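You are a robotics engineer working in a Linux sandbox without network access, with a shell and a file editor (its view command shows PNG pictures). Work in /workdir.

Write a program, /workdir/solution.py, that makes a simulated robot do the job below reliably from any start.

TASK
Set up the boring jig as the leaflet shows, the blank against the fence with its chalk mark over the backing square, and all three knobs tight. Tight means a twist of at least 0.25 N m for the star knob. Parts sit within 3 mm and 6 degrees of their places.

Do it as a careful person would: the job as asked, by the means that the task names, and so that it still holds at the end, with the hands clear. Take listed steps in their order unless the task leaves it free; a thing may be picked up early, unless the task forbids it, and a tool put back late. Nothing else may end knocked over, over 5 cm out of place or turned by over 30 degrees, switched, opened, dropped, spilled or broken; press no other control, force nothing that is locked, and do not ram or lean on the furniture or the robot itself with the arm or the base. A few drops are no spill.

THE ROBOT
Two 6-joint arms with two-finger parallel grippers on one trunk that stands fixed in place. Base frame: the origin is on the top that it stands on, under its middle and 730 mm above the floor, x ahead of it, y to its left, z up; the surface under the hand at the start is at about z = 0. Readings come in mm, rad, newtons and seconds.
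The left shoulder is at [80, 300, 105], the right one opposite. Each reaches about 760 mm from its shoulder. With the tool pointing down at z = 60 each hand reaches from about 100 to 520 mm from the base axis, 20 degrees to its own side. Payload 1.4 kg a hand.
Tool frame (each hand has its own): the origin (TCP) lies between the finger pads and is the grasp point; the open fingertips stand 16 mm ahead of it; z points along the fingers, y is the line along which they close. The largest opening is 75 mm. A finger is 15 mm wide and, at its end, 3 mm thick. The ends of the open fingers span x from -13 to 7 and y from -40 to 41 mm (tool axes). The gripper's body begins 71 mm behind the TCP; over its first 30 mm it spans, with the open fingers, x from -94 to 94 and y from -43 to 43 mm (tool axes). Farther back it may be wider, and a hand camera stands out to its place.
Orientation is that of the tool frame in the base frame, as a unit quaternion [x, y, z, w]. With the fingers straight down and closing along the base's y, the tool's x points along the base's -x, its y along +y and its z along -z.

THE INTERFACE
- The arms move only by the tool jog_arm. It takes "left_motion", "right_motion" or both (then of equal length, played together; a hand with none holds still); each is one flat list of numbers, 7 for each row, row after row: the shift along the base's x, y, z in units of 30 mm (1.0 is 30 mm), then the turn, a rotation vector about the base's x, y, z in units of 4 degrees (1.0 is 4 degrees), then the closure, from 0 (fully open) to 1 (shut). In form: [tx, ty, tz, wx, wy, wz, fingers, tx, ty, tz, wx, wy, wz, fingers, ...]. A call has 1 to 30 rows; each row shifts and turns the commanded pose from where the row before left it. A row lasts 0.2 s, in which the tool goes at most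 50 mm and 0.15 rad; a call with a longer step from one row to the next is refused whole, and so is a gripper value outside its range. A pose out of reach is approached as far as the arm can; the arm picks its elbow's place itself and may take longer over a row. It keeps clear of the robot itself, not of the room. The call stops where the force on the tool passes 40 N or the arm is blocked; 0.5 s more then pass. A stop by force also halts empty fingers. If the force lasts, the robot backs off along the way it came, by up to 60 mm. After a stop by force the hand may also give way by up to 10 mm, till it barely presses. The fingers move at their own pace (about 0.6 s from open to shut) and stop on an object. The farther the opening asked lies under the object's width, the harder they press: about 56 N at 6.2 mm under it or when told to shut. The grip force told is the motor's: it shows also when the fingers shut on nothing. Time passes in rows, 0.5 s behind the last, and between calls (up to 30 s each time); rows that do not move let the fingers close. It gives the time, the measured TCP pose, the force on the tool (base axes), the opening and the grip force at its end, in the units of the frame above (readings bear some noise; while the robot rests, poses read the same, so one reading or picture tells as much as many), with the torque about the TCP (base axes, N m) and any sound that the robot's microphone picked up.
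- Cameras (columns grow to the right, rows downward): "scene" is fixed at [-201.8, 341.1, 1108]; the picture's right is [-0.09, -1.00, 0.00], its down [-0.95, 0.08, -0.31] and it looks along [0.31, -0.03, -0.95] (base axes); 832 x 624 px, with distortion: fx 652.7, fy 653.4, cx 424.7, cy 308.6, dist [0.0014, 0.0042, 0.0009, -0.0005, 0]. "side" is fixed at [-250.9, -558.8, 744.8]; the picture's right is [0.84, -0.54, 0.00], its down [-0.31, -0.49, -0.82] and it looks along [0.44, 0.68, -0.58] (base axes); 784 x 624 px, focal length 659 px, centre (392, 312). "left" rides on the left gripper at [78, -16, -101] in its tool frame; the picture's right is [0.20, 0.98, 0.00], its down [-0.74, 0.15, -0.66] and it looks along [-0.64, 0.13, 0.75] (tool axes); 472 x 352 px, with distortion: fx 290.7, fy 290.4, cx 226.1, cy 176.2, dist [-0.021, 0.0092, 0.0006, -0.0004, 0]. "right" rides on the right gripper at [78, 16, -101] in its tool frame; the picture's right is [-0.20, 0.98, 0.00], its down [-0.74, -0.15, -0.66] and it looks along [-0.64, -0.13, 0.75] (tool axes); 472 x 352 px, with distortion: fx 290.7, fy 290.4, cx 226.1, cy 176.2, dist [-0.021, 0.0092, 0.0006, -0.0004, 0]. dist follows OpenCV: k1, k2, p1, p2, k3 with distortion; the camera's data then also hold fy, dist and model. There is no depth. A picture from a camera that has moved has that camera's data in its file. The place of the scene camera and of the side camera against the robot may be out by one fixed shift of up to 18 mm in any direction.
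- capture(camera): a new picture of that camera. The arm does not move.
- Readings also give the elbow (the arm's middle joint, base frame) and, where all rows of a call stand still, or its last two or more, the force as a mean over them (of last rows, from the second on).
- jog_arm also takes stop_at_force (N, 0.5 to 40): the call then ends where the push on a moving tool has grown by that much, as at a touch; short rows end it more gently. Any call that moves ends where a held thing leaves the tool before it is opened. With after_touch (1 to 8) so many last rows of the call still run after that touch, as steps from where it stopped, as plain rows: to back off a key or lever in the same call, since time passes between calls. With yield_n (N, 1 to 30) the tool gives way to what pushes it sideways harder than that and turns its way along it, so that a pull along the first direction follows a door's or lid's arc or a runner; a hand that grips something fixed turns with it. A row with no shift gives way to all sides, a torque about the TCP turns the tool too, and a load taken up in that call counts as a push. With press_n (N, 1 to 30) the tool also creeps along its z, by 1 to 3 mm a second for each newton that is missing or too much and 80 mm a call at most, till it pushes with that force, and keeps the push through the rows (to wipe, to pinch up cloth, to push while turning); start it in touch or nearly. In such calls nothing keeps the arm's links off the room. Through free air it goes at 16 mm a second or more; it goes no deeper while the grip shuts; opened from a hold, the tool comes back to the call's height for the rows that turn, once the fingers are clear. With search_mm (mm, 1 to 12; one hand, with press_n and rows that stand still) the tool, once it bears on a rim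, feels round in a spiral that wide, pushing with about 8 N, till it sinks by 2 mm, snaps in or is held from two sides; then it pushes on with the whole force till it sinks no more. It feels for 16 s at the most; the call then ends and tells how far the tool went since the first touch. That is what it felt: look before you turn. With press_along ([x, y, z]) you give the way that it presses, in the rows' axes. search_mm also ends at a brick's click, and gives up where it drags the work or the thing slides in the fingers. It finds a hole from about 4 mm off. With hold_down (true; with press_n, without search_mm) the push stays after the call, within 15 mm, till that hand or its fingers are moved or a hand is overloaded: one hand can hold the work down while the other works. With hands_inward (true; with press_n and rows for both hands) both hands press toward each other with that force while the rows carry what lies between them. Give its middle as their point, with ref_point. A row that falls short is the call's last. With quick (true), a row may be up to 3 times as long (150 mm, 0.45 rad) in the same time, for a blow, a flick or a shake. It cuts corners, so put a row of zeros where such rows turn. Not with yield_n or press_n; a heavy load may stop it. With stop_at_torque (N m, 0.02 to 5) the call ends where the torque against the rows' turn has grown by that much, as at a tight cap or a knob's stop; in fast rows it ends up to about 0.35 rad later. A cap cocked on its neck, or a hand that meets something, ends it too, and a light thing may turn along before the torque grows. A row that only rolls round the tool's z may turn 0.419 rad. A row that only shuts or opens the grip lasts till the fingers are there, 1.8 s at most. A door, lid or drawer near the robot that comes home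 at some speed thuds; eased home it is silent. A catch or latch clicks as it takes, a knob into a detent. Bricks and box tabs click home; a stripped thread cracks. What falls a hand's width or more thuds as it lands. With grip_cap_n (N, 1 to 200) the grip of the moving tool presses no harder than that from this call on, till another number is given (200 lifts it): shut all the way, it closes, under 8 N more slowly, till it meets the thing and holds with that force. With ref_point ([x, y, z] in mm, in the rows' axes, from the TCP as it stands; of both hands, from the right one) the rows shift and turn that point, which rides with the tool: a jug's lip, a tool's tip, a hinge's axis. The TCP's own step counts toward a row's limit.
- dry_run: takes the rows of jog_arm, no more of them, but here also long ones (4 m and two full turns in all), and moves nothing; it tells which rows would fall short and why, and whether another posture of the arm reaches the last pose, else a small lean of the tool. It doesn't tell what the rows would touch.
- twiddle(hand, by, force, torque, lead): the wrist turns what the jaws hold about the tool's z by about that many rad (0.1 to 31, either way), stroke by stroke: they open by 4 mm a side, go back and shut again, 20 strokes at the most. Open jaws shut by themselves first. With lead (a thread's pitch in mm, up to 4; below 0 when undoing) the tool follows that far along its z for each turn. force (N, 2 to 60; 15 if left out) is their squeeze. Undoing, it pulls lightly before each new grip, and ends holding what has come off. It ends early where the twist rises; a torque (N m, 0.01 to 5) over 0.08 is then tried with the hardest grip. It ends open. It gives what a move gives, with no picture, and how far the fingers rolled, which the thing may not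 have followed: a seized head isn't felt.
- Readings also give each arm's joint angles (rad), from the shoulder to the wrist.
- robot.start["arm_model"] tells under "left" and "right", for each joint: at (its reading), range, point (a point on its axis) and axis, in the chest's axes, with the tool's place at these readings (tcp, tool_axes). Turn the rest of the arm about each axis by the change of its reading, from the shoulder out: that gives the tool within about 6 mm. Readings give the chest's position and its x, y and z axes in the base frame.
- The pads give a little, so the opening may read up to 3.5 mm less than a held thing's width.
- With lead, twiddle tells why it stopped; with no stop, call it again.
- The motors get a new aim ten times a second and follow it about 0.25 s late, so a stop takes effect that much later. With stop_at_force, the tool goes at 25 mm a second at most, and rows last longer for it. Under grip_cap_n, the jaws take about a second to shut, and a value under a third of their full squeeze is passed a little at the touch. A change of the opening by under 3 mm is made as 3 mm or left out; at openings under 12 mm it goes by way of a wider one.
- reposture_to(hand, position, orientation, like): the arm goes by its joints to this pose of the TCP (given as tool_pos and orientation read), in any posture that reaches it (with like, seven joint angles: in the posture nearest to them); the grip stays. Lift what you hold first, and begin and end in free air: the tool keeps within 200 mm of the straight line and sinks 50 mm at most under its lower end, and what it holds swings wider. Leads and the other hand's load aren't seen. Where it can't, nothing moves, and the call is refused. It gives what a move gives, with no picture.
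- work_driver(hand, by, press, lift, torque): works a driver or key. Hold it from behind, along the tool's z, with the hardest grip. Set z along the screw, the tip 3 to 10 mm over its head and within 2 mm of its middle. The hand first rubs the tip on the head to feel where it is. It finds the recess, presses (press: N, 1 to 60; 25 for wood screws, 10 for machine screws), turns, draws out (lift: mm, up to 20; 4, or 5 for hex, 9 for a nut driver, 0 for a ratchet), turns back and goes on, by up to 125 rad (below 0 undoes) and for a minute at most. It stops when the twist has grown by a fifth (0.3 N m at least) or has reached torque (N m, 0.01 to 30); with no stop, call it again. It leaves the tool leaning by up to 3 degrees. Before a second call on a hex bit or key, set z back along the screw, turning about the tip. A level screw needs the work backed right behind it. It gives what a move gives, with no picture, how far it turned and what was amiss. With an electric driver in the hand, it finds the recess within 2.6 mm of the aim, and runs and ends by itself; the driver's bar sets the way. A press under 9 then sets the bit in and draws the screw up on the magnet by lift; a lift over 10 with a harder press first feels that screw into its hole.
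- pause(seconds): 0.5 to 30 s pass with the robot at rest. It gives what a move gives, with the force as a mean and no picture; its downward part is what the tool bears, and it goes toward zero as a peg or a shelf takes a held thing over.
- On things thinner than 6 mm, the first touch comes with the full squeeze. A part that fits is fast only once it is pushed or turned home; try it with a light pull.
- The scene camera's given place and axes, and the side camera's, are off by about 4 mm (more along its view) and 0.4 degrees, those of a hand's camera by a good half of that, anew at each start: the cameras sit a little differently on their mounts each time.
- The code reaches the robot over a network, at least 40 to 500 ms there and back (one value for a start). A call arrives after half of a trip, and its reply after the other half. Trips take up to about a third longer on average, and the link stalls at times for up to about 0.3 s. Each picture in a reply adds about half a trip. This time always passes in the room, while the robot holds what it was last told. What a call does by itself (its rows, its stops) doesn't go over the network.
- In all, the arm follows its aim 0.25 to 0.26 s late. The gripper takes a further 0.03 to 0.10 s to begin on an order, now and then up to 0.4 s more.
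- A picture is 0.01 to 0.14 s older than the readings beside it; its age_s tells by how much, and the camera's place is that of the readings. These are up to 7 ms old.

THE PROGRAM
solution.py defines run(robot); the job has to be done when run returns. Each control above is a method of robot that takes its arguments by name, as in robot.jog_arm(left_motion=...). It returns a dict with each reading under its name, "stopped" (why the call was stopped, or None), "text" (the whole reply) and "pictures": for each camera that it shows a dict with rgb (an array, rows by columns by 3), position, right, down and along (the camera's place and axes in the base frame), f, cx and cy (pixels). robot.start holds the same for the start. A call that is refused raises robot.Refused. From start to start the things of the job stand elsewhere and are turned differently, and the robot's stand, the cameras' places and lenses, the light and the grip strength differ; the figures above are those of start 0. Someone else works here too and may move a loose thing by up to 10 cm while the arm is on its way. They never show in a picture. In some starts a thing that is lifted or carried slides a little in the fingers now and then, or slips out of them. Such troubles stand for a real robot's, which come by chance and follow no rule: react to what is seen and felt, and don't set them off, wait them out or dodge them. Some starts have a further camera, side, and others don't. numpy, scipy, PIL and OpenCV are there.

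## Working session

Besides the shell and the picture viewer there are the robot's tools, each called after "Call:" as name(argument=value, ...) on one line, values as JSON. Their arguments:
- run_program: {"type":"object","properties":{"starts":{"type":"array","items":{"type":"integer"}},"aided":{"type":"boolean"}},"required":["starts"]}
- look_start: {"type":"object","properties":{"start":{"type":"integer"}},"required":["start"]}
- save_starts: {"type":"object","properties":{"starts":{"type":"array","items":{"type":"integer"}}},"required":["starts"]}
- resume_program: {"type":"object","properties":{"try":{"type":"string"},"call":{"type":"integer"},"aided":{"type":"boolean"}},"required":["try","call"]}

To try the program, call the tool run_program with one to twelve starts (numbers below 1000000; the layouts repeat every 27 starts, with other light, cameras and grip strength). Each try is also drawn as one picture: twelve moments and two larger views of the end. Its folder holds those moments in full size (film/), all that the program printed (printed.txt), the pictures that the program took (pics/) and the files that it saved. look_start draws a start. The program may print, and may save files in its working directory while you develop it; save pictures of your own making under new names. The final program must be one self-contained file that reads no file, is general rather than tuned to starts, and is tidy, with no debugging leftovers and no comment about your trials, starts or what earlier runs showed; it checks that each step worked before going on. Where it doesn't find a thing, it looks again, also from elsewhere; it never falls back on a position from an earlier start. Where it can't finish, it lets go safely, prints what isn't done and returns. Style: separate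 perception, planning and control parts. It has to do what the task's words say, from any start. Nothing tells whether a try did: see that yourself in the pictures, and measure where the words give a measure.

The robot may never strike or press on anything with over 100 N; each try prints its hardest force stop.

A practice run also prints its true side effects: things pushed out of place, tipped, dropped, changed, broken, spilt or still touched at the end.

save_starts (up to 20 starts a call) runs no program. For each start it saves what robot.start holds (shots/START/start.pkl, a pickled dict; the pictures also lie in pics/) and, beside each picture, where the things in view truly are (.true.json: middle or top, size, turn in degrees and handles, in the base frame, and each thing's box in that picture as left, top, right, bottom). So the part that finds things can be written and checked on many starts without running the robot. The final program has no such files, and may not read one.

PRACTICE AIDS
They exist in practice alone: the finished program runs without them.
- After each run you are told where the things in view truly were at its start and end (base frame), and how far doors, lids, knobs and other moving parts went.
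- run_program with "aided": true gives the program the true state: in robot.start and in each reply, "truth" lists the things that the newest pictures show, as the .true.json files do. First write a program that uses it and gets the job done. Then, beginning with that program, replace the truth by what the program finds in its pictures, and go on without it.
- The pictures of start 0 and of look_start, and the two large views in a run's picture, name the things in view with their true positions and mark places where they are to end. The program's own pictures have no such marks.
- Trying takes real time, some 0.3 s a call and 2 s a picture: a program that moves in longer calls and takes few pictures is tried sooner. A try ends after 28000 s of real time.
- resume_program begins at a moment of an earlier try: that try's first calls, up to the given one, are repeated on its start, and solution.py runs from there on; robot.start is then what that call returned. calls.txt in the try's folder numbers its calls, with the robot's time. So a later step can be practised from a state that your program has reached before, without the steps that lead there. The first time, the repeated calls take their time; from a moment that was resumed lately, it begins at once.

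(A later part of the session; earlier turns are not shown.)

```bash
cd /workdir && cat src/0_head.py src/4_vision.py src/5_search.py src/6_calibration.py
```

```text
"""Sets up the boring jig as its leaflet shows.

Lengths are in mm and poses are 4 x 4 matrices in the robot's base frame. The file has five parts:
geometry, models (of the robot and of the things), perception, planning and control.
"""
import itertools
from dataclasses import dataclass, field

import cv2
import numpy as np
from scipy.optimize import least_squares
from scipy.spatial import ConvexHull
from scipy.spatial.transform import Rotation
# ======================================================================================
# Perception: pictures and shape fitting
# ======================================================================================

def camera_pose(picture):
    """The camera's pose as the robot reports it."""
    axes = np.array([picture["right"], picture["down"], picture["along"]]).T
    return pose(Rotation.from_matrix(axes).as_matrix(), picture["position"])


class View:
    """A picture with its camera's pose and a mask of what the robot hides in it."""

    def __init__(self, picture, T):
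        self.rgb = picture["rgb"]
        self.focal = np.array([picture["f"], picture.get("fy", picture["f"])])
        self.centre = np.array([picture["cx"], picture["cy"]])
        self.lens = picture.get("dist", np.zeros(5))
        self.T = T
        self.tone = cv2.GaussianBlur(np.sqrt(self.rgb.astype(np.float32) / 255), (0, 0), 0.7)
        self.hidden = np.zeros(self.rgb.shape[:2], np.uint8)
        self.bench_colour = np.zeros(3)

    @property
    def eye(self):
        return self.T[:3, 3]

    def depth(self, points):
        return (points - self.eye) @ self.T[:3, 2]

    def scale(self, point):
        """Pixels per mm at a point."""
        return self.focal[0] / max(self.depth(point), 20)

    def pixels(self, points):
        local = (points - self.eye) @ self.T[:3, :3]
        x, y = np.moveaxis(local[..., :2] / np.maximum(local[..., 2:], 1), -1, 0)
        x, y = np.clip(x, -4, 4), np.clip(y, -4, 4)
        k1, k2, p1, p2 = self.lens[:4]
        r2 = np.minimum(x * x + y * y, 2)
        radial = 1 + k1 * r2 + k2 * r2 * r2
        bent = np.stack([x * radial + 2 * p1 * x * y + p2 * (r2 + 2 * x * x),
                         y * radial + p1 * (r2 + 2 * y * y) + 2 * p2 * x * y], -1)
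        return bent * self.focal + self.centre

    def point_at(self, uv, z):
        """The point at height z that shows at pixel uv."""
        aim = np.array(uv, float)
        for _ in range(3):
            ray = self.T[:3, :3] @ np.r_[(aim - self.centre) / self.focal, 1]
            aim += uv - self.pixels(self.eye + 100 * ray)
        return self.eye + ray * (z - self.eye[2]) / min(ray[2], -1e-3)

    def shows(self, uv):
        """Whether the pixels lie in the picture and are not hidden by the robot."""
        rows, columns = self.hidden.shape
        u, v = np.round(uv[..., 0]).astype(int), np.round(uv[..., 1]).astype(int)
        inside = (u >= 2) & (v >= 2) & (u < columns - 2) & (v < rows - 2)
        return inside & (self.hidden[np.clip(v, 0, rows - 1), np.clip(u, 0, columns - 1)] == 0)

    def paint(self, image, points, grow=0, origin=(0, 0)):
        """Marks the outline of a convex set of points in an image, grown by some pixels."""
        points = points[self.depth(points) > 5]
        if len(points) > 2:
            hull = cv2.convexHull(np.round((self.pixels(points) - origin) * 8).astype(np.int32))
            cv2.fillConvexPoly(image, hull, 1, shift=3)
            if grow >= 1:
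                cv2.polylines(image, [hull], True, 1, 2 * round(grow), shift=3)

    def hide_solids(self, solids, margin):
        for solid in solids:
            self.paint(self.hidden, solid.corners, margin * self.scale(solid.corners.mean(0)))

    def hide_balls(self, spheres, margin):
        for *centre, radius in spheres:
            centre = np.array(centre)
            if self.depth(centre) > radius + 20:
                u, v = self.pixels(centre)
                cv2.circle(self.hidden, (round(u), round(v)), round((radius + margin) * self.scale(centre)), 1, -1)


def sample(image, uv):
    uv = uv.astype(np.float32)
    return cv2.remap(image, uv[..., 0], uv[..., 1], cv2.INTER_LINEAR, borderMode=cv2.BORDER_REPLICATE)


def visible_edges(view, shape, T, others=(), spacing=3.0):
    """The shape's edge samples that the view shows: points in the shape, pixels and pixel normals."""
    eye = apply(inverse(T), view.eye)
    edges = shape.edges(eye)
    edges = edges[::max(1, round(spacing / (1.5 * view.scale(T[:3, 3]))))]
    points = apply(T, edges[:, :3])
    uv = view.pixels(points)
    keep = view.shows(uv) & (view.depth(points) > 20)
    edges, points, uv = edges[keep], points[keep], uv[keep]
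    keep = np.ones(len(edges), bool)
    for solid in shape.solids:
        keep &= ~solid.hides(eye, edges[:, :3])
    for solid in others:
        keep &= ~solid.hides(view.eye, points)
    edges, points, uv = edges[keep], points[keep], uv[keep]
    along = unit(view.pixels(points + 0.2 * edges[:, 3:] @ T[:3, :3].T) - uv)
    return edges[:, :3], uv, np.c_[along[:, 1], -along[:, 0]]


def nearest_edges(view, uv, normals, reach):
    """For each sample: how far along its normal the picture's likeliest edge lies, and its contrast."""
    offsets = np.arange(-reach - 1, reach + 1.01, 0.5)
    line = uv[:, None] + offsets[:, None] * normals[:, None]
    across = np.c_[-normals[:, 1], normals[:, 0]][:, None]
    profile = sum(sample(view.tone, line + side * across) for side in (-1.2, 0, 1.2)) / 3
    slope = np.linalg.norm(profile[:, 2:] - profile[:, :-2], axis=2)
    inner, offsets = slope[:, 1:-1], offsets[2:-2]
    peaks = (inner >= slope[:, 2:]) & (inner > slope[:, :-2]) & view.shows(line[:, 2:-2])
    merit = peaks * inner * np.exp(-0.5 * (offsets / (0.7 * reach)) ** 2)
    best, rows = merit.argmax(1), np.arange(len(uv))
    before, peak, after = (slope[rows, best + k] for k in range(3))
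    fine = 0.25 * (before - after) / np.minimum(before - 2 * peak + after, -1e-6)
    return offsets[best] + np.clip(fine, -0.5, 0.5), np.where(merit.max(1) > 0, peak, 0)


@dataclass
class Fit:
    """A fitted pose, the share of its edges that the pictures bear out, and the pictures' information on it."""
    T: np.ndarray
    support: float = 0.
    count: int = 0
    information: np.ndarray = field(default_factory=lambda: np.zeros((6, 6)))


def belief(turns, shifts, axes=np.eye(3)):
    """The information matrix of a pose known to so many degrees and mm about and along the given axes."""
    frame = np.kron(np.eye(2), axes)
    return frame @ np.diag(np.r_[np.multiply(turns, DEG), shifts] ** -2.) @ frame.T


def fit_shape(views, shape, T, prior, others=(), reaches=(6, 4, 3, 2, 2), expected=None):
    """Moves the shape from T until its edges lie on those of the pictures; the prior holds it near expected."""
    expected = T if expected is None else expected
    for reach in reaches:
        matches = []
        for view in views:
            points, uv, normals = visible_edges(view, shape, T, others)
            if len(points):
                offsets, contrast = nearest_edges(view, uv, normals, reach)
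                trust = contrast ** 2 / (contrast ** 2 + 0.02 ** 2)
                matches.append((view, points, uv + offsets[:, None] * normals, normals, trust))
        if not matches:
            return Fit(T)
        for _ in range(3):
            slopes, misses, weights = [], [], []
            for view, points, targets, normals, trust in matches:
                world = apply(T, points)
                local = (world - view.eye) @ view.T[:3, :3]
                gain = normals * view.focal / local[:, 2:]
                pull = np.c_[gain, -(gain * local[:, :2]).sum(1) / local[:, 2]] @ view.T[:3, :3].T
                miss = ((targets - view.pixels(world)) * normals).sum(1)
                slopes.append(np.hstack([np.cross(world - T[:3, 3], pull), pull]))
                misses.append(miss)
                weights.append(trust / (1 + (miss / (0.35 * reach)) ** 2) ** 2)
            slopes, misses, weights = np.vstack(slopes), np.concatenate(misses), np.concatenate(weights)
            worth = 4 * weights * min(1, 60 / len(weights))  # neighbouring samples share their errors
            information = slopes.T @ (slopes * worth[:, None])
            pull = slopes.T @ (worth * misses) - prior @ difference(T, expected)
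            T = nudged(T, np.linalg.solve(information + prior, pull))
    return Fit(T, weights.mean(), len(weights), information)
# ======================================================================================
# Perception: finding things
# ======================================================================================

def log_colour(tone):
    """Warmth (red over blue), tint (both over green) and lightness of square-root encoded pixels, as logs."""
    red, green, blue = np.moveaxis(np.log(tone ** 2 * 255 + 4), -1, 0)
    return np.stack([red - blue, red + blue - 2 * green, green], -1)


def colour_odds(colours, colour):
    """How well bench-relative colours agree with one colour; shade makes a surface darker and warmer."""
    warmth, tint, light = np.moveaxis(colours - colour, -1, 0)
    shade = np.maximum(-light, 0)
    spread = (((warmth - 0.12 * shade) / (0.055 + 0.15 * abs(colour[0]) + 0.04 * shade)) ** 2
              + (tint / (0.03 + 0.2 * abs(colour[1]))) ** 2 + (light / np.where(light < 0, 0.4, 0.22)) ** 2)
    return (1 + spread / 8) ** -4


def likeness(colours, kind):
    """From 0 to 1: how sure it is that bench-relative colours belong to the kind."""
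    odds = colour_odds(colours, kind.colour)
    bench = 0 if kind is WASHER else colour_odds(colours, (0, 0, 0))
    return odds / (odds + bench + 0.06)


def bench_colour(view, covered):
    """The colour of the bench top where the given solids leave it bare, or None if too little of it shows."""
    grid = np.stack(np.meshgrid(np.arange(0, 500, 8.), np.arange(-800, 800, 8.), [0.]), -1).reshape(-1, 3)
    grid = grid[view.shows(view.pixels(grid)) & (view.depth(grid) > 50)]
    for solid in covered:
        grid = grid[~solid.hides(view.eye, grid, skin=-8)]
    if len(grid) < 150:
        return None
    colours = log_colour(sample(cv2.blur(view.tone, (5, 5)), view.pixels(grid)[:, None])[:, 0])
    middle = np.median(colours, axis=0)
    for width in (0.14, 0.07, 0.04):
        near = np.linalg.norm((colours - middle) * (1, 1, 0.1), axis=1) < width
        middle = np.median(colours[near], axis=0) if near.any() else middle
    return middle


class Overhead:
    """A part of a picture redrawn on a level plane, where a thing's top keeps its shape wherever it lies."""

    def __init__(self, view, centre, extent, z, cell):
        self.view, self.z, self.cell = view, z, cell
        counts = np.ceil(np.broadcast_to(extent, 2) / cell).astype(int)
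        self.corner = np.asarray(centre[:2]) - counts * cell
        xs, ys = (self.corner[k] + cell * np.arange(2 * counts[k] + 1) for k in (0, 1))
        points = np.stack(np.meshgrid(xs, ys, [z]), -1)[:, :, 0]
        uv = view.pixels(points)
        blur = 0.4 * cell * view.scale(np.r_[centre[:2], z])
        self.shown = view.shows(uv) & (view.depth(points) > 20)
        self.tone = sample(cv2.GaussianBlur(view.tone, (0, 0), blur) if blur > 0.6 else view.tone, uv)

    def cells(self, points):
        """Where the sight lines to the points cross the plane, in cells."""
        rays = points - self.view.eye
        crossing = self.view.eye[:2] + rays[:, :2] * (self.z - self.view.eye[2]) / np.minimum(rays[:, 2:], -5)
        return (crossing - self.corner) / self.cell

    def cover(self, solids):
        """A mask of the cells in which the solids show."""
        mask = np.zeros(self.shown.shape, np.uint8)
        for solid in solids:
            outline = np.round(np.clip(self.cells(solid.corners), -2000, 2000) * 8).astype(np.int32)
            cv2.fillConvexPoly(mask, cv2.convexHull(outline), 1, shift=3)
        return mask

    def features(self, kind, others):
        """Three layers: likeness to the kind's colour, and the direction of edges as a doubled angle."""
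        gx, gy = cv2.Sobel(self.tone, -1, 1, 0) / 4, cv2.Sobel(self.tone, -1, 0, 1) / 4
        energy = (gx * gx + gy * gy).sum(2) + 0.04 ** 2
        alike = likeness(log_colour(self.tone) - self.view.bench_colour, kind)
        layers = np.dstack([alike, (gx * gx - gy * gy).sum(2) / energy, 2 * (gx * gy).sum(2) / energy])
        layers[~self.shown] = (0.2, 0, 0)
        layers[cv2.dilate(self.cover(others), np.ones((3, 3), np.uint8)) > 0] = 0
        return cv2.GaussianBlur(layers.astype(np.float32), (0, 0), 0.7)

    def template(self, shape, T):
        """What the shape at T should give in the feature layers, and the cell of the template's corner."""
        spread = self.cells(apply(T, shape.corners))
        low = np.floor(spread.min(0)).astype(int) - 5
        size = np.ceil(spread.max(0)).astype(int) + 6 - low
        inside = np.zeros(size[::-1], np.uint8)
        for solid in shape.solids:
            outline = np.round((self.cells(apply(T, solid.corners)) - low) * 8).astype(np.int32)
            cv2.fillConvexPoly(inside, cv2.convexHull(outline), 1, shift=3)
        core = cv2.erode(inside, np.ones((3, 3), np.uint8))
        ring = cv2.dilate(inside, np.ones((7, 7), np.uint8)) - inside
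        layers = np.zeros((*inside.shape, 3), np.float32)
        layers[..., 0] = core / max(core.sum(), 1) - ring / ring.sum()
        eye = apply(inverse(T), self.view.eye)
        edges = shape.edges(eye)[::max(1, int(self.cell / 1.5))]
        for solid in shape.solids:
            edges = edges[~solid.hides(eye, edges[:, :3])]
        at = self.cells(apply(T, edges[:, :3]))
        dx, dy = unit(self.cells(apply(T, edges[:, :3] + 0.2 * edges[:, 3:])) - at).T
        u, v = np.round(at - low).astype(int).T
        np.add.at(layers[..., 1:], (v, u), np.c_[dy * dy - dx * dx, -2 * dx * dy] / len(edges))
        return layers, low


def search_cell(kind):
    """The cell size of an overhead picture that suits the kind."""
    length, width = np.sort(np.ptp(kind.shape.corners, axis=0))[:0:-1]
    return float(np.clip(np.sqrt(length * width) / 22, 1.3, 8))


def resting_poses(kind, rest, at, floor=0., yaws=None):
    """The poses of a kind in one of its rests at a place, in steps of yaw that a search can tell apart."""
    R, height = rest
    upright = abs(R[2, 2]) > 0.99
    step = min(1.6 * search_cell(kind) / kind.shape.radius, 20 * DEG)
    if upright and not kind.folds:
        yaws = [0.]
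    elif yaws is None:
        span = 2 * np.pi / (kind.folds if upright else 1)
        yaws = np.linspace(0, span, int(span / step) + 1, endpoint=False)
    else:
        yaws = np.linspace(*yaws, int((yaws[1] - yaws[0]) / step) + 2)
    spins = [0.] if upright or kind.folds < 6 else [0., np.pi / kind.folds]
    return [pose(rot_z(yaw) @ R @ rot_z(spin), (*at[:2], floor + height)) for yaw in yaws for spin in spins]


def best_matches(view, kind, poses, radius, count=1, others=()):
    """Slides each of the poses by up to the radius and gives the best (score, pose) pairs, apart from each other."""
    shape, first, cell = kind.shape, poses[0], search_cell(kind)
    top = apply(first, shape.corners)[:, 2].max()
    z = top if abs(first[2, 2]) > 0.99 and kind is not BASE else first[2, 3]
    slide = np.ceil(np.broadcast_to(radius, 2) / cell).astype(int)
    slant = np.linalg.norm(first[:2, 3] - view.eye[:2]) / max(view.eye[2] - top, 30)
    border = shape.radius + min(1.5 * top * slant, 2 * shape.radius) + 8 * cell
    plane = Overhead(view, first[:3, 3], slide * cell + border, z, cell)
    features = plane.features(kind, others)
    maps = np.zeros((len(poses), *(2 * slide[::-1] + 1)), np.float32)
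    for i, T in enumerate(poses):
        if np.abs(plane.cells(apply(T, shape.corners)) - plane.cells(T[None, :3, 3])).max() < border / cell - 7:
            template, low = plane.template(shape, T)
            (u0, v0), (u1, v1) = low - slide, low + slide + template.shape[1::-1]
            if min(u0, v0) >= 0 and u1 <= features.shape[1] and v1 <= features.shape[0]:
                maps[i] = cv2.matchTemplate(features[v0:v1, u0:u1], template, cv2.TM_CCORR)
    which, scores = maps.argmax(0), maps.max(0)
    found = []
    for _ in range(count):
        v, u = np.unravel_index(scores.argmax(), scores.shape)
        found.append((float(scores[v, u]), shifted(poses[which[v, u]], np.r_[((u, v) - slide) * cell, 0])))
        cv2.circle(scores, (int(u), int(v)), int(0.8 * shape.radius / cell), -1., -1)
    return found


def colour_contrast(view, kind, T, others=()):
    """How much more the shape's area has the kind's colour than its surroundings, and the share of it in view."""
    inside, covered = np.zeros_like(view.hidden), np.zeros_like(view.hidden)
    for solid in kind.shape.solids:
        view.paint(inside, apply(T, solid.corners))
    for solid in others:
        view.paint(covered, solid.corners)
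    area = cv2.contourArea(cv2.convexHull(view.pixels(apply(T, kind.shape.corners)).astype(np.float32)))
    width = int(np.clip(np.sqrt(area) / 8, 2, 8))
    ring = cv2.dilate(inside, np.ones((2 * width + 1,) * 2, np.uint8)) > cv2.dilate(inside, np.ones((3, 3), np.uint8))
    open_ = (view.hidden == 0) & (covered == 0)
    inside = (inside > 0) & open_
    if inside.sum() < 10:
        return 0., 0.
    means = [likeness(log_colour(view.tone[part]) - view.bench_colour, kind).sum() / max(part.sum(), 1)
             for part in (inside, ring & open_)]
    return means[0] - 0.7 * means[1], min(inside.sum() / area, 1.)


@dataclass
class Sighting:
    """A thing as one picture shows it; merit runs from 0 (not there) to about 1."""
    T: np.ndarray
    merit: float
    support: float
    contrast: float
    share: float


def confirm(view, kind, T, prior, others=()):
    """Fits the kind near T and rates how well the picture bears it out."""
    reach = np.clip(2 * search_cell(kind) * view.scale(T[:3, 3]), 3, 8)
    fit = fit_shape([view], kind.shape, T, prior, others, (reach, 0.7 * reach, 2.5, 2, 2))
    contrast, share = colour_contrast(view, kind, fit.T, others)
    merit = fit.support / 0.7 * np.clip(contrast / 0.55, 0, 1.2) * min(1, 0.3 + 1.4 * share)
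    return Sighting(fit.T, merit, fit.support, contrast, share)
# ======================================================================================
# Perception: where the hand truly is
# ======================================================================================

FINGER_CORNERS = np.array([(5.8, 0.15, 16.45), (6.65, 2.65, 16.4), (6.85, 7.45, -11.25), (7, 23.75, -50.7),
                           (-5.6, -0.1, 15.35), (-45.3, 1.6, -31)])


def finger_outline(opening, origin):
    """The edges of the open fingers that their camera sees, as a shape about the given point of the tool."""
    marks = []
    for side in (1, -1):
        corners = FINGER_CORNERS * (1, side, 1) + (0, side * opening / 2, 0) - origin
        for a, b, start, end in ((1, 2, .12, .88), (2, 3, .12, .88), (0, 1, .2, .8), (4, 5, .06, .8), (0, 4, .25, .8)):
            edge = corners[b] - corners[a]
            marks.append(line_edges(corners[a] + start * edge, corners[a] + end * edge, 1))
    return Shape([], marks)


def camera_mount(shots):
    """The camera's true pose in the tool frame, from where the open fingers show in its pictures."""
    mount = shots[0].mount
    fingers = finger_outline(np.mean([shot.opening for shot in shots]), mount[:3, 3])
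    views = [View(shot.picture, mount) for shot in shots]
    origin = pose(at=mount[:3, 3])
    fits = [fit_shape(views, fingers, shifted(origin, mount[:3, :2] @ start), belief((.25,) * 3, (2.5,) * 3),
                      reaches=(8, 6, 4, 3, 2.5, 2.5), expected=origin)
            for start in ((0, 0), (3, 0), (-3, 0), (0, 3), (0, -3))]
    best = max(fits, key=lambda fit: fit.support)
    log('mount', best.support, show(inverse(origin) @ best.T))  #DEV
    return origin @ inverse(best.T) @ mount


@dataclass
class Shot:
    """A hand camera's picture with the arm's state at that time."""
    picture: dict
    joints: np.ndarray
    opening: float
    mount: np.ndarray


class ArmModel:
    """Maps joint readings to the true poses of the links, the tool and its camera.

    Its errors are: joint offsets, sag of four joints under the hand's weight, the tool's turn and shift
    on the wrist, and the shift of the whole arm.
    """
    SPREAD = np.r_[np.full(6, 2.5 * DEG), np.full(4, 0.004), np.full(3, 0.4 * DEG), np.full(3, 3.), np.full(3, 5.)]
    USUAL = np.r_[np.zeros(8), 0.006, 0.006, np.zeros(9)]
    SWING_PLAY = 0.13 * DEG

    def __init__(self, sign):
        self.sign = sign
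        self.errors = self.USUAL.copy()
        self.mount = None
        self.calibrated = False

    def bend(self, q, errors):
        """What the true joint angles exceed the readings by."""
        frames = link_frames(q, self.sign)
        weight = apply(frames[5], (10, 0, 80))
        axes = [frames[1][:3, 1], frames[2][:3, 1], frames[3][:3, 1], -self.sign * frames[4][:3, 0]]
        levers = [axis @ np.cross(weight - frame[:3, 3], -UP) for axis, frame in zip(axes, frames[1:5])]
        return errors[:6] + np.r_[0, errors[6:10] * (np.array(levers) - (300, 230, 0, 0)) / 100, 0]

    def frames(self, q, errors=None):
        errors = self.errors if errors is None else errors
        frames = [shifted(frame, errors[16:]) for frame in link_frames(q + self.bend(q, errors), self.sign)]
        return frames[:6] + [frames[6] @ pose(turn(errors[10:13]), errors[13:16])]

    def tool(self, q):
        return self.frames(q)[6]

    def joints_for(self, T):
        """The readings at which the tool truly is at T, or None if the arm cannot get there."""
        flange = shifted(T @ inverse(pose(turn(self.errors[10:13]), self.errors[13:16])), -self.errors[16:])
        q = solve_joints(flange, self.sign)
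        if joint_room(q) < -0.05:
            return None
        q = q - self.bend(q - self.errors[:6], self.errors)
        return q if joint_room(q) > 0.012 else None

    def calibrate(self, sightings, base, freedom):
        """Fits the errors to (joints, camera pose used, fit of the base) and gives the base's pose.

        The base lies level at its known height; freedom tells how well its x, y and yaw are known.
        """
        noise = np.diag(np.r_[np.full(3, 0.13 * DEG), np.full(3, 0.35)] ** 2)
        weights = [np.linalg.cholesky(np.linalg.inv(np.linalg.inv(fit.information + 1e-6 * np.eye(6)) + noise)).T
                   for _, _, fit in sightings]

        def base_at(x):
            return nudged(base, np.r_[0, 0, x[2], x[0], x[1], 0])

        def misfit(x):
            terms = [(x[3:] - self.USUAL) / self.SPREAD, x[:3] / freedom]
            for (q, used, fit), weight in zip(sightings, weights):
                camera = self.frames(q, x[3:])[6] @ self.mount
                terms.append(weight @ difference(used @ inverse(camera) @ base_at(x[:3]), fit.T))
            return np.concatenate(terms)

        scale = np.r_[freedom, self.SPREAD]
        start = least_squares(misfit, np.r_[np.zeros(3), self.errors], x_scale=scale, max_nfev=6).x
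        result = least_squares(misfit, start, x_scale=scale, loss="soft_l1", f_scale=2, max_nfev=10)
        self.errors = result.x[3:]
        log('calibrate', len(sightings), result.cost, np.degrees(self.errors[:6]), self.errors[6:10] * 1000, np.degrees(self.errors[10:13]), self.errors[13:])  #DEV
        return base_at(result.x[:3])
```

```bash
cd /workdir && cat src/7_eyes.py
```

```text
# ======================================================================================
# Perception: keeping the world up to date
# ======================================================================================

STOCK = {BOARD: 1, FENCE: 1, BLANK: 1, HOLDER: 1, BAR: 1, SQUARE: 1, HEEL: 1, KNOB: 3, PIN: 2, WASHER: 2}
LYING_FLAT = belief((.15, .15, 30), (30, 30, 1.5))
FACING_ROBOT = (-110 * DEG, -70 * DEG)


def yaw_of(T):
    return np.arctan2(T[1, 0], T[0, 0])


def levelled(T, z):
    return pose(rot_z(yaw_of(T)), (*T[:2, 3], z))


def detect(view, kind, centre, radius, count, others=(), floor=0., rest=0, yaws=None, prior=LYING_FLAT):
    """Sightings of a kind in one of its rests within a radius of a place, the best first."""
    found = []
    rest = kind.rests[rest]
    for score, T in best_matches(view, kind, resting_poses(kind, rest, centre, floor, yaws), radius, count, others):
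        if score > 0.25:
            near = (yaw_of(T) - 0.12, yaw_of(T) + 0.12) if kind.shape.radius > 40 and kind is not BLANK else yaws
            poses = resting_poses(kind, rest, T[:3, 3], floor, near)
            T = best_matches(view, kind, poses, 4 * search_cell(kind) + 6, 1, others)[0][1]
            found.append(confirm(view, kind, T, prior, others))
    return sorted(found, key=lambda sighting: -sighting.merit)


class Eyes:
    """Takes pictures and keeps the world in step with them."""

    def __init__(self, robot, arms, world):
        self.robot, self.arms, self.world = robot, arms, world
        self.fixed_cameras = [name for name in ("scene", "side") if name in robot.start["pictures"]]
        self.corrections = {}
        self.bench_colours = {}

    def picture(self, camera):
        return self.robot.capture(camera=camera)["pictures"][camera]

    def balance(self, camera, view):
        big = [solid for thing in self.world.things if thing.kind.shape.radius > 45 for solid in thing.solids()[:1]]
        colour = bench_colour(view, big + self.world.walls)
        if colour is not None:
            self.bench_colours[camera] = colour
        view.bench_colour = self.bench_colours.get(camera, log_colour(view.tone).mean((0, 1)))

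    def hide_arm(self, view, arm):
        frames, margin = arm.model.frames(arm.joints), 4 if arm.model.calibrated else 12
        view.hide_balls(arm_balls(frames, arm.sign), margin)
        view.hide_solids([solid.moved(frames[6]) for solid in finger_solids(arm.opening) + [PALM]], margin + 4)

    def fixed_view(self, camera, picture=None):
        picture = picture or self.picture(camera)
        view = View(picture, self.corrections.get(camera, np.eye(4)) @ camera_pose(picture))
        for arm in self.arms:
            self.hide_arm(view, arm)
        view.hide_solids(STAND, 8)
        self.balance(camera, view)
        return view

    def shot(self, arm):
        picture = self.picture(arm.side)
        return Shot(picture, arm.joints, arm.opening, inverse(arm.read_pose) @ camera_pose(picture))

    def hand_view(self, arm, shot=None):
        shot = shot or self.shot(arm)
        tool = arm.model.tool(shot.joints)
        view = View(shot.picture, tool @ arm.model.mount)
        view.hide_solids([solid.moved(tool) for solid in finger_solids(shot.opening) + [PALM]], 0.7)
        view.hide_solids(STAND, 0)
        self.balance(arm.side, view)
        return view

    def register(self, camera, view, seen):
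        """Corrects a fixed camera's pose so that the base seen in it falls on the known base."""
        correction = self.world.base.T @ inverse(seen)
        self.corrections[camera] = correction @ self.corrections.get(camera, np.eye(4))
        view.T = correction @ view.T

    def base_in(self, view, near=None):
        """The base as a fixed camera sees it, or None."""
        centre, radius = ((280, 150), (180, 600)) if near is None else (near[:3, 3], 45)
        found = detect(view, BASE, centre, radius, 5 if near is None else 1, self.world.fitted(), BASE_FEET,
                       yaws=FACING_ROBOT, prior=belief((.05, .05, 30), (30, 30, 10)))
        return found[0].T if found and found[0].merit > 0.6 and found[0].support > 0.45 else None

    def find_leaflet(self, views):
        base, others = self.world.base.T, self.world.base.solids()[:1]
        found = [sighting for view in views
                 for sighting in detect(view, LEAFLET, base[:3, 3] + (310, 0, 0), (80, 170), 4, others, LEAFLET_FOOT,
                                        1, FACING_ROBOT, belief((.05, .05, 30), (30, 30, 1)))]
        best = max(found, key=lambda sighting: sighting.support * min(1, 0.5 + sighting.share), default=None)
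        if best:
            log('leaflet', best.support, best.share, show(best.T))  #DEV
            self.world.things = [thing for thing in self.world.things if thing.kind is not LEAFLET]
            self.world.things.append(Thing(LEAFLET, best.T))

    def note(self, kind, sighting):
        """Enters a sighting as a new loose thing, or as news of one that was known there."""
        inner = np.ptp(kind.shape.corners[:, :2], axis=0).min()
        for thing in list(self.world.things):
            if thing.kind is kind and distance(thing.T, sighting.T) < 0.9 * inner:
                if thing.seat is None and sighting.merit > thing.merit:
                    thing.T, thing.merit = sighting.T, sighting.merit
                return
        self.world.things.append(Thing(kind, sighting.T, sighting.merit))
        for spare in sorted(self.world.loose(kind), key=lambda thing: -thing.merit)[self.wanted(kind):]:
            self.world.forget(spare)

    def wanted(self, kind):
        return STOCK[kind] - sum(thing.kind is kind and thing.seat is not None for thing in self.world.things)

    def missing(self):
        return [kind for kind in STOCK if len(self.world.loose(kind)) < self.wanted(kind)]

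    def scan(self, view, centre=None, radius=(310, 480), thorough=False):
        """Looks all over a picture for the things that are missing; if thorough, in every rest and on every top."""
        world = self.world
        centre = world.base.T[:3, 3] + (0, 30, 0) if centre is None else centre
        for kind in self.missing():
            others = world.fitted() + [solid for thing in world.things for solid in thing.solids()
                                       if thing.kind is LEAFLET or (thing.kind in (BOARD, BLANK) and kind is HOLDER)]
            boards = [board.T[:3, 3] for board in world.loose(BOARD)]
            places = [(centre, radius, 0.)] if thorough or kind is not WASHER else []
            places += [(at, 85, COLLAR_TOP) for at in boards if kind is WASHER]
            places += [(at, 85, BOARD_TOP) for at in boards if kind is KNOB or (thorough and kind.shape.radius < 70)]
            places += [(world.base.T[:3, 3], (90, 150), BASE_HEIGHT)] if thorough and kind not in (BOARD, HOLDER) else []
            for rest, (at, reach, floor) in itertools.product(range(len(kind.rests) if thorough else 1), places):
                hiding = others + (world.base.solids() if floor != BASE_HEIGHT else [])
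                for sighting in detect(view, kind, at, reach, STOCK[kind] + 2, hiding, floor, rest):
                    top = world.floors(sighting.T[:3, 3])[0] if kind is not BOARD else 0
                    if sighting.merit > (0.6 if thorough else 0.45) and -3 < floor - top < 12:
                        self.note(kind, sighting)

    def track_base(self, view, loosely=False, hidden_by=()):
        """Fits the base in a hand camera's picture, starting from where it was last."""
        world = self.world
        others = world.solids(world.base) + list(hidden_by)
        level = levelled(world.base.T, BASE_HEIGHT)
        prior = belief((.25, .25, 2), (4, 4, .8))
        fit = fit_shape([view], BASE.shape, level, prior, others, (7, 5, 3, 2, 2))
        if fit.support < 0.5 or loosely:
            for sighting in detect(view, BASE, level[:3, 3], 110 if loosely else 30, 2, others, BASE_FEET,
                                   yaws=(yaw_of(level) - 0.3, yaw_of(level) + 0.3)):
                again = fit_shape([view], BASE.shape, sighting.T, prior, others, (7, 5, 3, 2, 2),
                                  levelled(sighting.T, BASE_HEIGHT))
                fit = max(fit, again, key=lambda f: f.support * min(1, f.count / 150))
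        good = fit.support > 0.4 and fit.count > 60
        log('  base', good, fit.support, fit.count, np.r_[(fit.T - world.base.T)[:3, 3], np.degrees(turn_of(fit.T[:3, :3] @ rot_z(np.pi / 2)))])  #DEV
        if good:
            world.set_base(fit.T)
        return good

    def first_base_fit(self, view, rough):
        """Fits the base in the picture of a hand whose pose is still in doubt."""
        base, others = self.world.base.T, self.world.fitted()
        prior = belief((4, 4, 10), (40, 40, 20))
        doubts = [(0, 0, 0)]
        if rough:
            doubts = itertools.product((0, -4 * DEG, 4 * DEG), (0, -4 * DEG, 4 * DEG), (0, -14, 14))
        fits, camera = [], view.T
        for roll, pitch, height in doubts:
            view.T = nudged(camera, np.array([roll, pitch, 0, 0, 0, height]))
            poses = resting_poses(BASE, BASE.rests[0], base[:3, 3], BASE_FEET, (yaw_of(base) - 0.1, yaw_of(base) + 0.1))
            T = best_matches(view, BASE, poses, 60 if rough else 24)[0][1]
            moved = [solid.moved(T @ inverse(base)) for solid in others]
            fit = fit_shape([view], BASE.shape, T, prior, moved, (12, 9, 6, 4, 3, 2, 2))
            fits.append((view.T, fit))
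            if fit.support > 0.62 and fit.count > 200:
                break
        return max(fits, key=lambda pair: pair[1].support * min(1, pair[1].count / 200))

    def calibrate(self, arm, shots):
        """Fits an arm's model to its pictures of the base; tells whether enough of them showed it."""
        world = self.world
        first = not any(other.model.calibrated for other in self.arms)
        start = levelled(world.base.T, BASE_HEIGHT)
        freedom = np.array([8, 8, 0.5 * DEG]) if first else np.array([0.3, 0.3, 0.05 * DEG])
        arm.model.mount = camera_mount(shots)
        sightings = {}
        for again in (False, True):
            for i, shot in enumerate(shots):
                if i not in sightings:
                    used, fit = self.first_base_fit(self.hand_view(arm, shot), len(sightings) < 2 and not again)
                    log('  calibration view', i, fit.support, fit.count, show(fit.T))  #DEV
                    if fit.support > 0.5 and fit.count > 100:
                        sightings[i] = (shot.joints, used, fit)
                        world.set_base(arm.model.calibrate(list(sightings.values()), start, freedom))
        keep('calibration_' + arm.side, [(q, used, fit.T, fit.information) for q, used, fit in sightings.values()], arm.model.mount, world.base.T)  #DEV
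        correction = world.base.T @ inverse(start)
        for thing in world.things:
            if thing is not world.base and thing.seat is None:
                thing.T = correction @ thing.T
        self.corrections = {camera: correction @ T for camera, T in self.corrections.items()}
        arm.model.calibrated = len(sightings) >= 4
        return arm.model.calibrated

    def examine(self, view, thing, radius):
        """The best sighting of a loose thing near where it is thought to be, in any of its rests, or None."""
        kind, at = thing.kind, thing.T[:3, 3]
        others = [solid for other in self.world.things for solid in other.solids()
                  if other.kind is LEAFLET or (other.seat is not None and other.kind is not SQUARE)]
        floors = self.world.floors(at, radius)
        if kind is WASHER and BOARD_TOP in np.round(floors):
            floors = [COLLAR_TOP] + floors
        found = []
        for rest in range(len(kind.rests)):
            for floor in floors:
                below = [] if floor > COLLAR_TOP else self.world.base.solids()[:1]
                prior = belief((12, 12, 30), (30, 30, 2)) if kind is KNOB else LYING_FLAT
                found += detect(view, kind, at, radius, 1 if radius < 40 else 2, others + below, floor, rest, prior=prior)
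            found.sort(key=lambda sighting: -sighting.merit - 0.1 * (abs(sighting.T[2, 3] - at[2]) < 4))
            if found and found[0].merit > 0.85 and found[0].support > 0.6:
                break
        log('  examine', kind.name, np.array([(s.merit, s.support, s.contrast) for s in found[:2]]).ravel(), np.r_[difference(nearest_alike(kind, found[0].T, thing.T), thing.T)[3:], np.degrees(difference(nearest_alike(kind, found[0].T, thing.T), thing.T)[:3])] if found else '')  #DEV
        return found[0] if found and found[0].merit > 0.4 and found[0].support > 0.42 else None

    @staticmethod
    def in_hand(view, arm):
        """Fits the held thing: close to where it was in the fingers, unless the picture shows that it has slid."""
        tool, shape = arm.tool, arm.load.kind.shape
        expected, axes = tool @ arm.held, tool[:3, :3]
        fit = fit_shape([view], shape, expected, belief((.3, .5, .3), (.5, .3, .4), axes), reaches=(3, 2.5, 2, 2))
        log('  in hand', fit.support, fit.count, axes.T @ difference(fit.T, expected)[3:], np.degrees(axes.T @ difference(fit.T, expected)[:3]))  #DEV
        if fit.support > 0.6 and distance(fit.T, expected) < 0.8:
            return fit
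        starts = [tool @ nudged(arm.held, np.array([0, tilt * DEG, 0, dx, 0, dz]))
                  for dx, dz, tilt in itertools.product((0, -4, 4), (0, -3, 3, 7), (0, -7, 7, -16, 16))]
        slid = max((fit_shape([view], shape, start, belief((.4, 5, .4), (2, .3, 2), axes), reaches=(6, 4, 2.5, 2, 2))
                    for start in starts), key=lambda option: option.support * min(1, option.count / max(fit.count, 1)))
        log('  or slid', slid.support, slid.count, axes.T @ difference(slid.T, expected)[3:], np.degrees(axes.T @ difference(slid.T, expected)[:3]))  #DEV
        return slid if slid.support > fit.support + 0.08 else fit

    def refine(self, view, thing, prior, start=None):
        """Fits a thing close to where it is thought to be."""
        others = [solid for other in self.world.things if other is not thing and other.kind is not BASE
                  and (other.kind is not WASHER or thing.kind is not FENCE) for solid in other.solids()]
        if thing.seat is not None and thing.kind in (SQUARE, PIN, HEEL):
            others.append(self.world.base.solids()[0].moved(pose(at=-UP * 0.5)))
        fit = fit_shape([view], thing.kind.shape, thing.T if start is None else start, prior, others, (6, 4, 3, 2, 2))
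        log('  refine', thing.kind.name, fit.support, fit.count, np.r_[difference(fit.T, thing.T)[3:], np.degrees(difference(fit.T, thing.T)[:3])])  #DEV
        return fit
```

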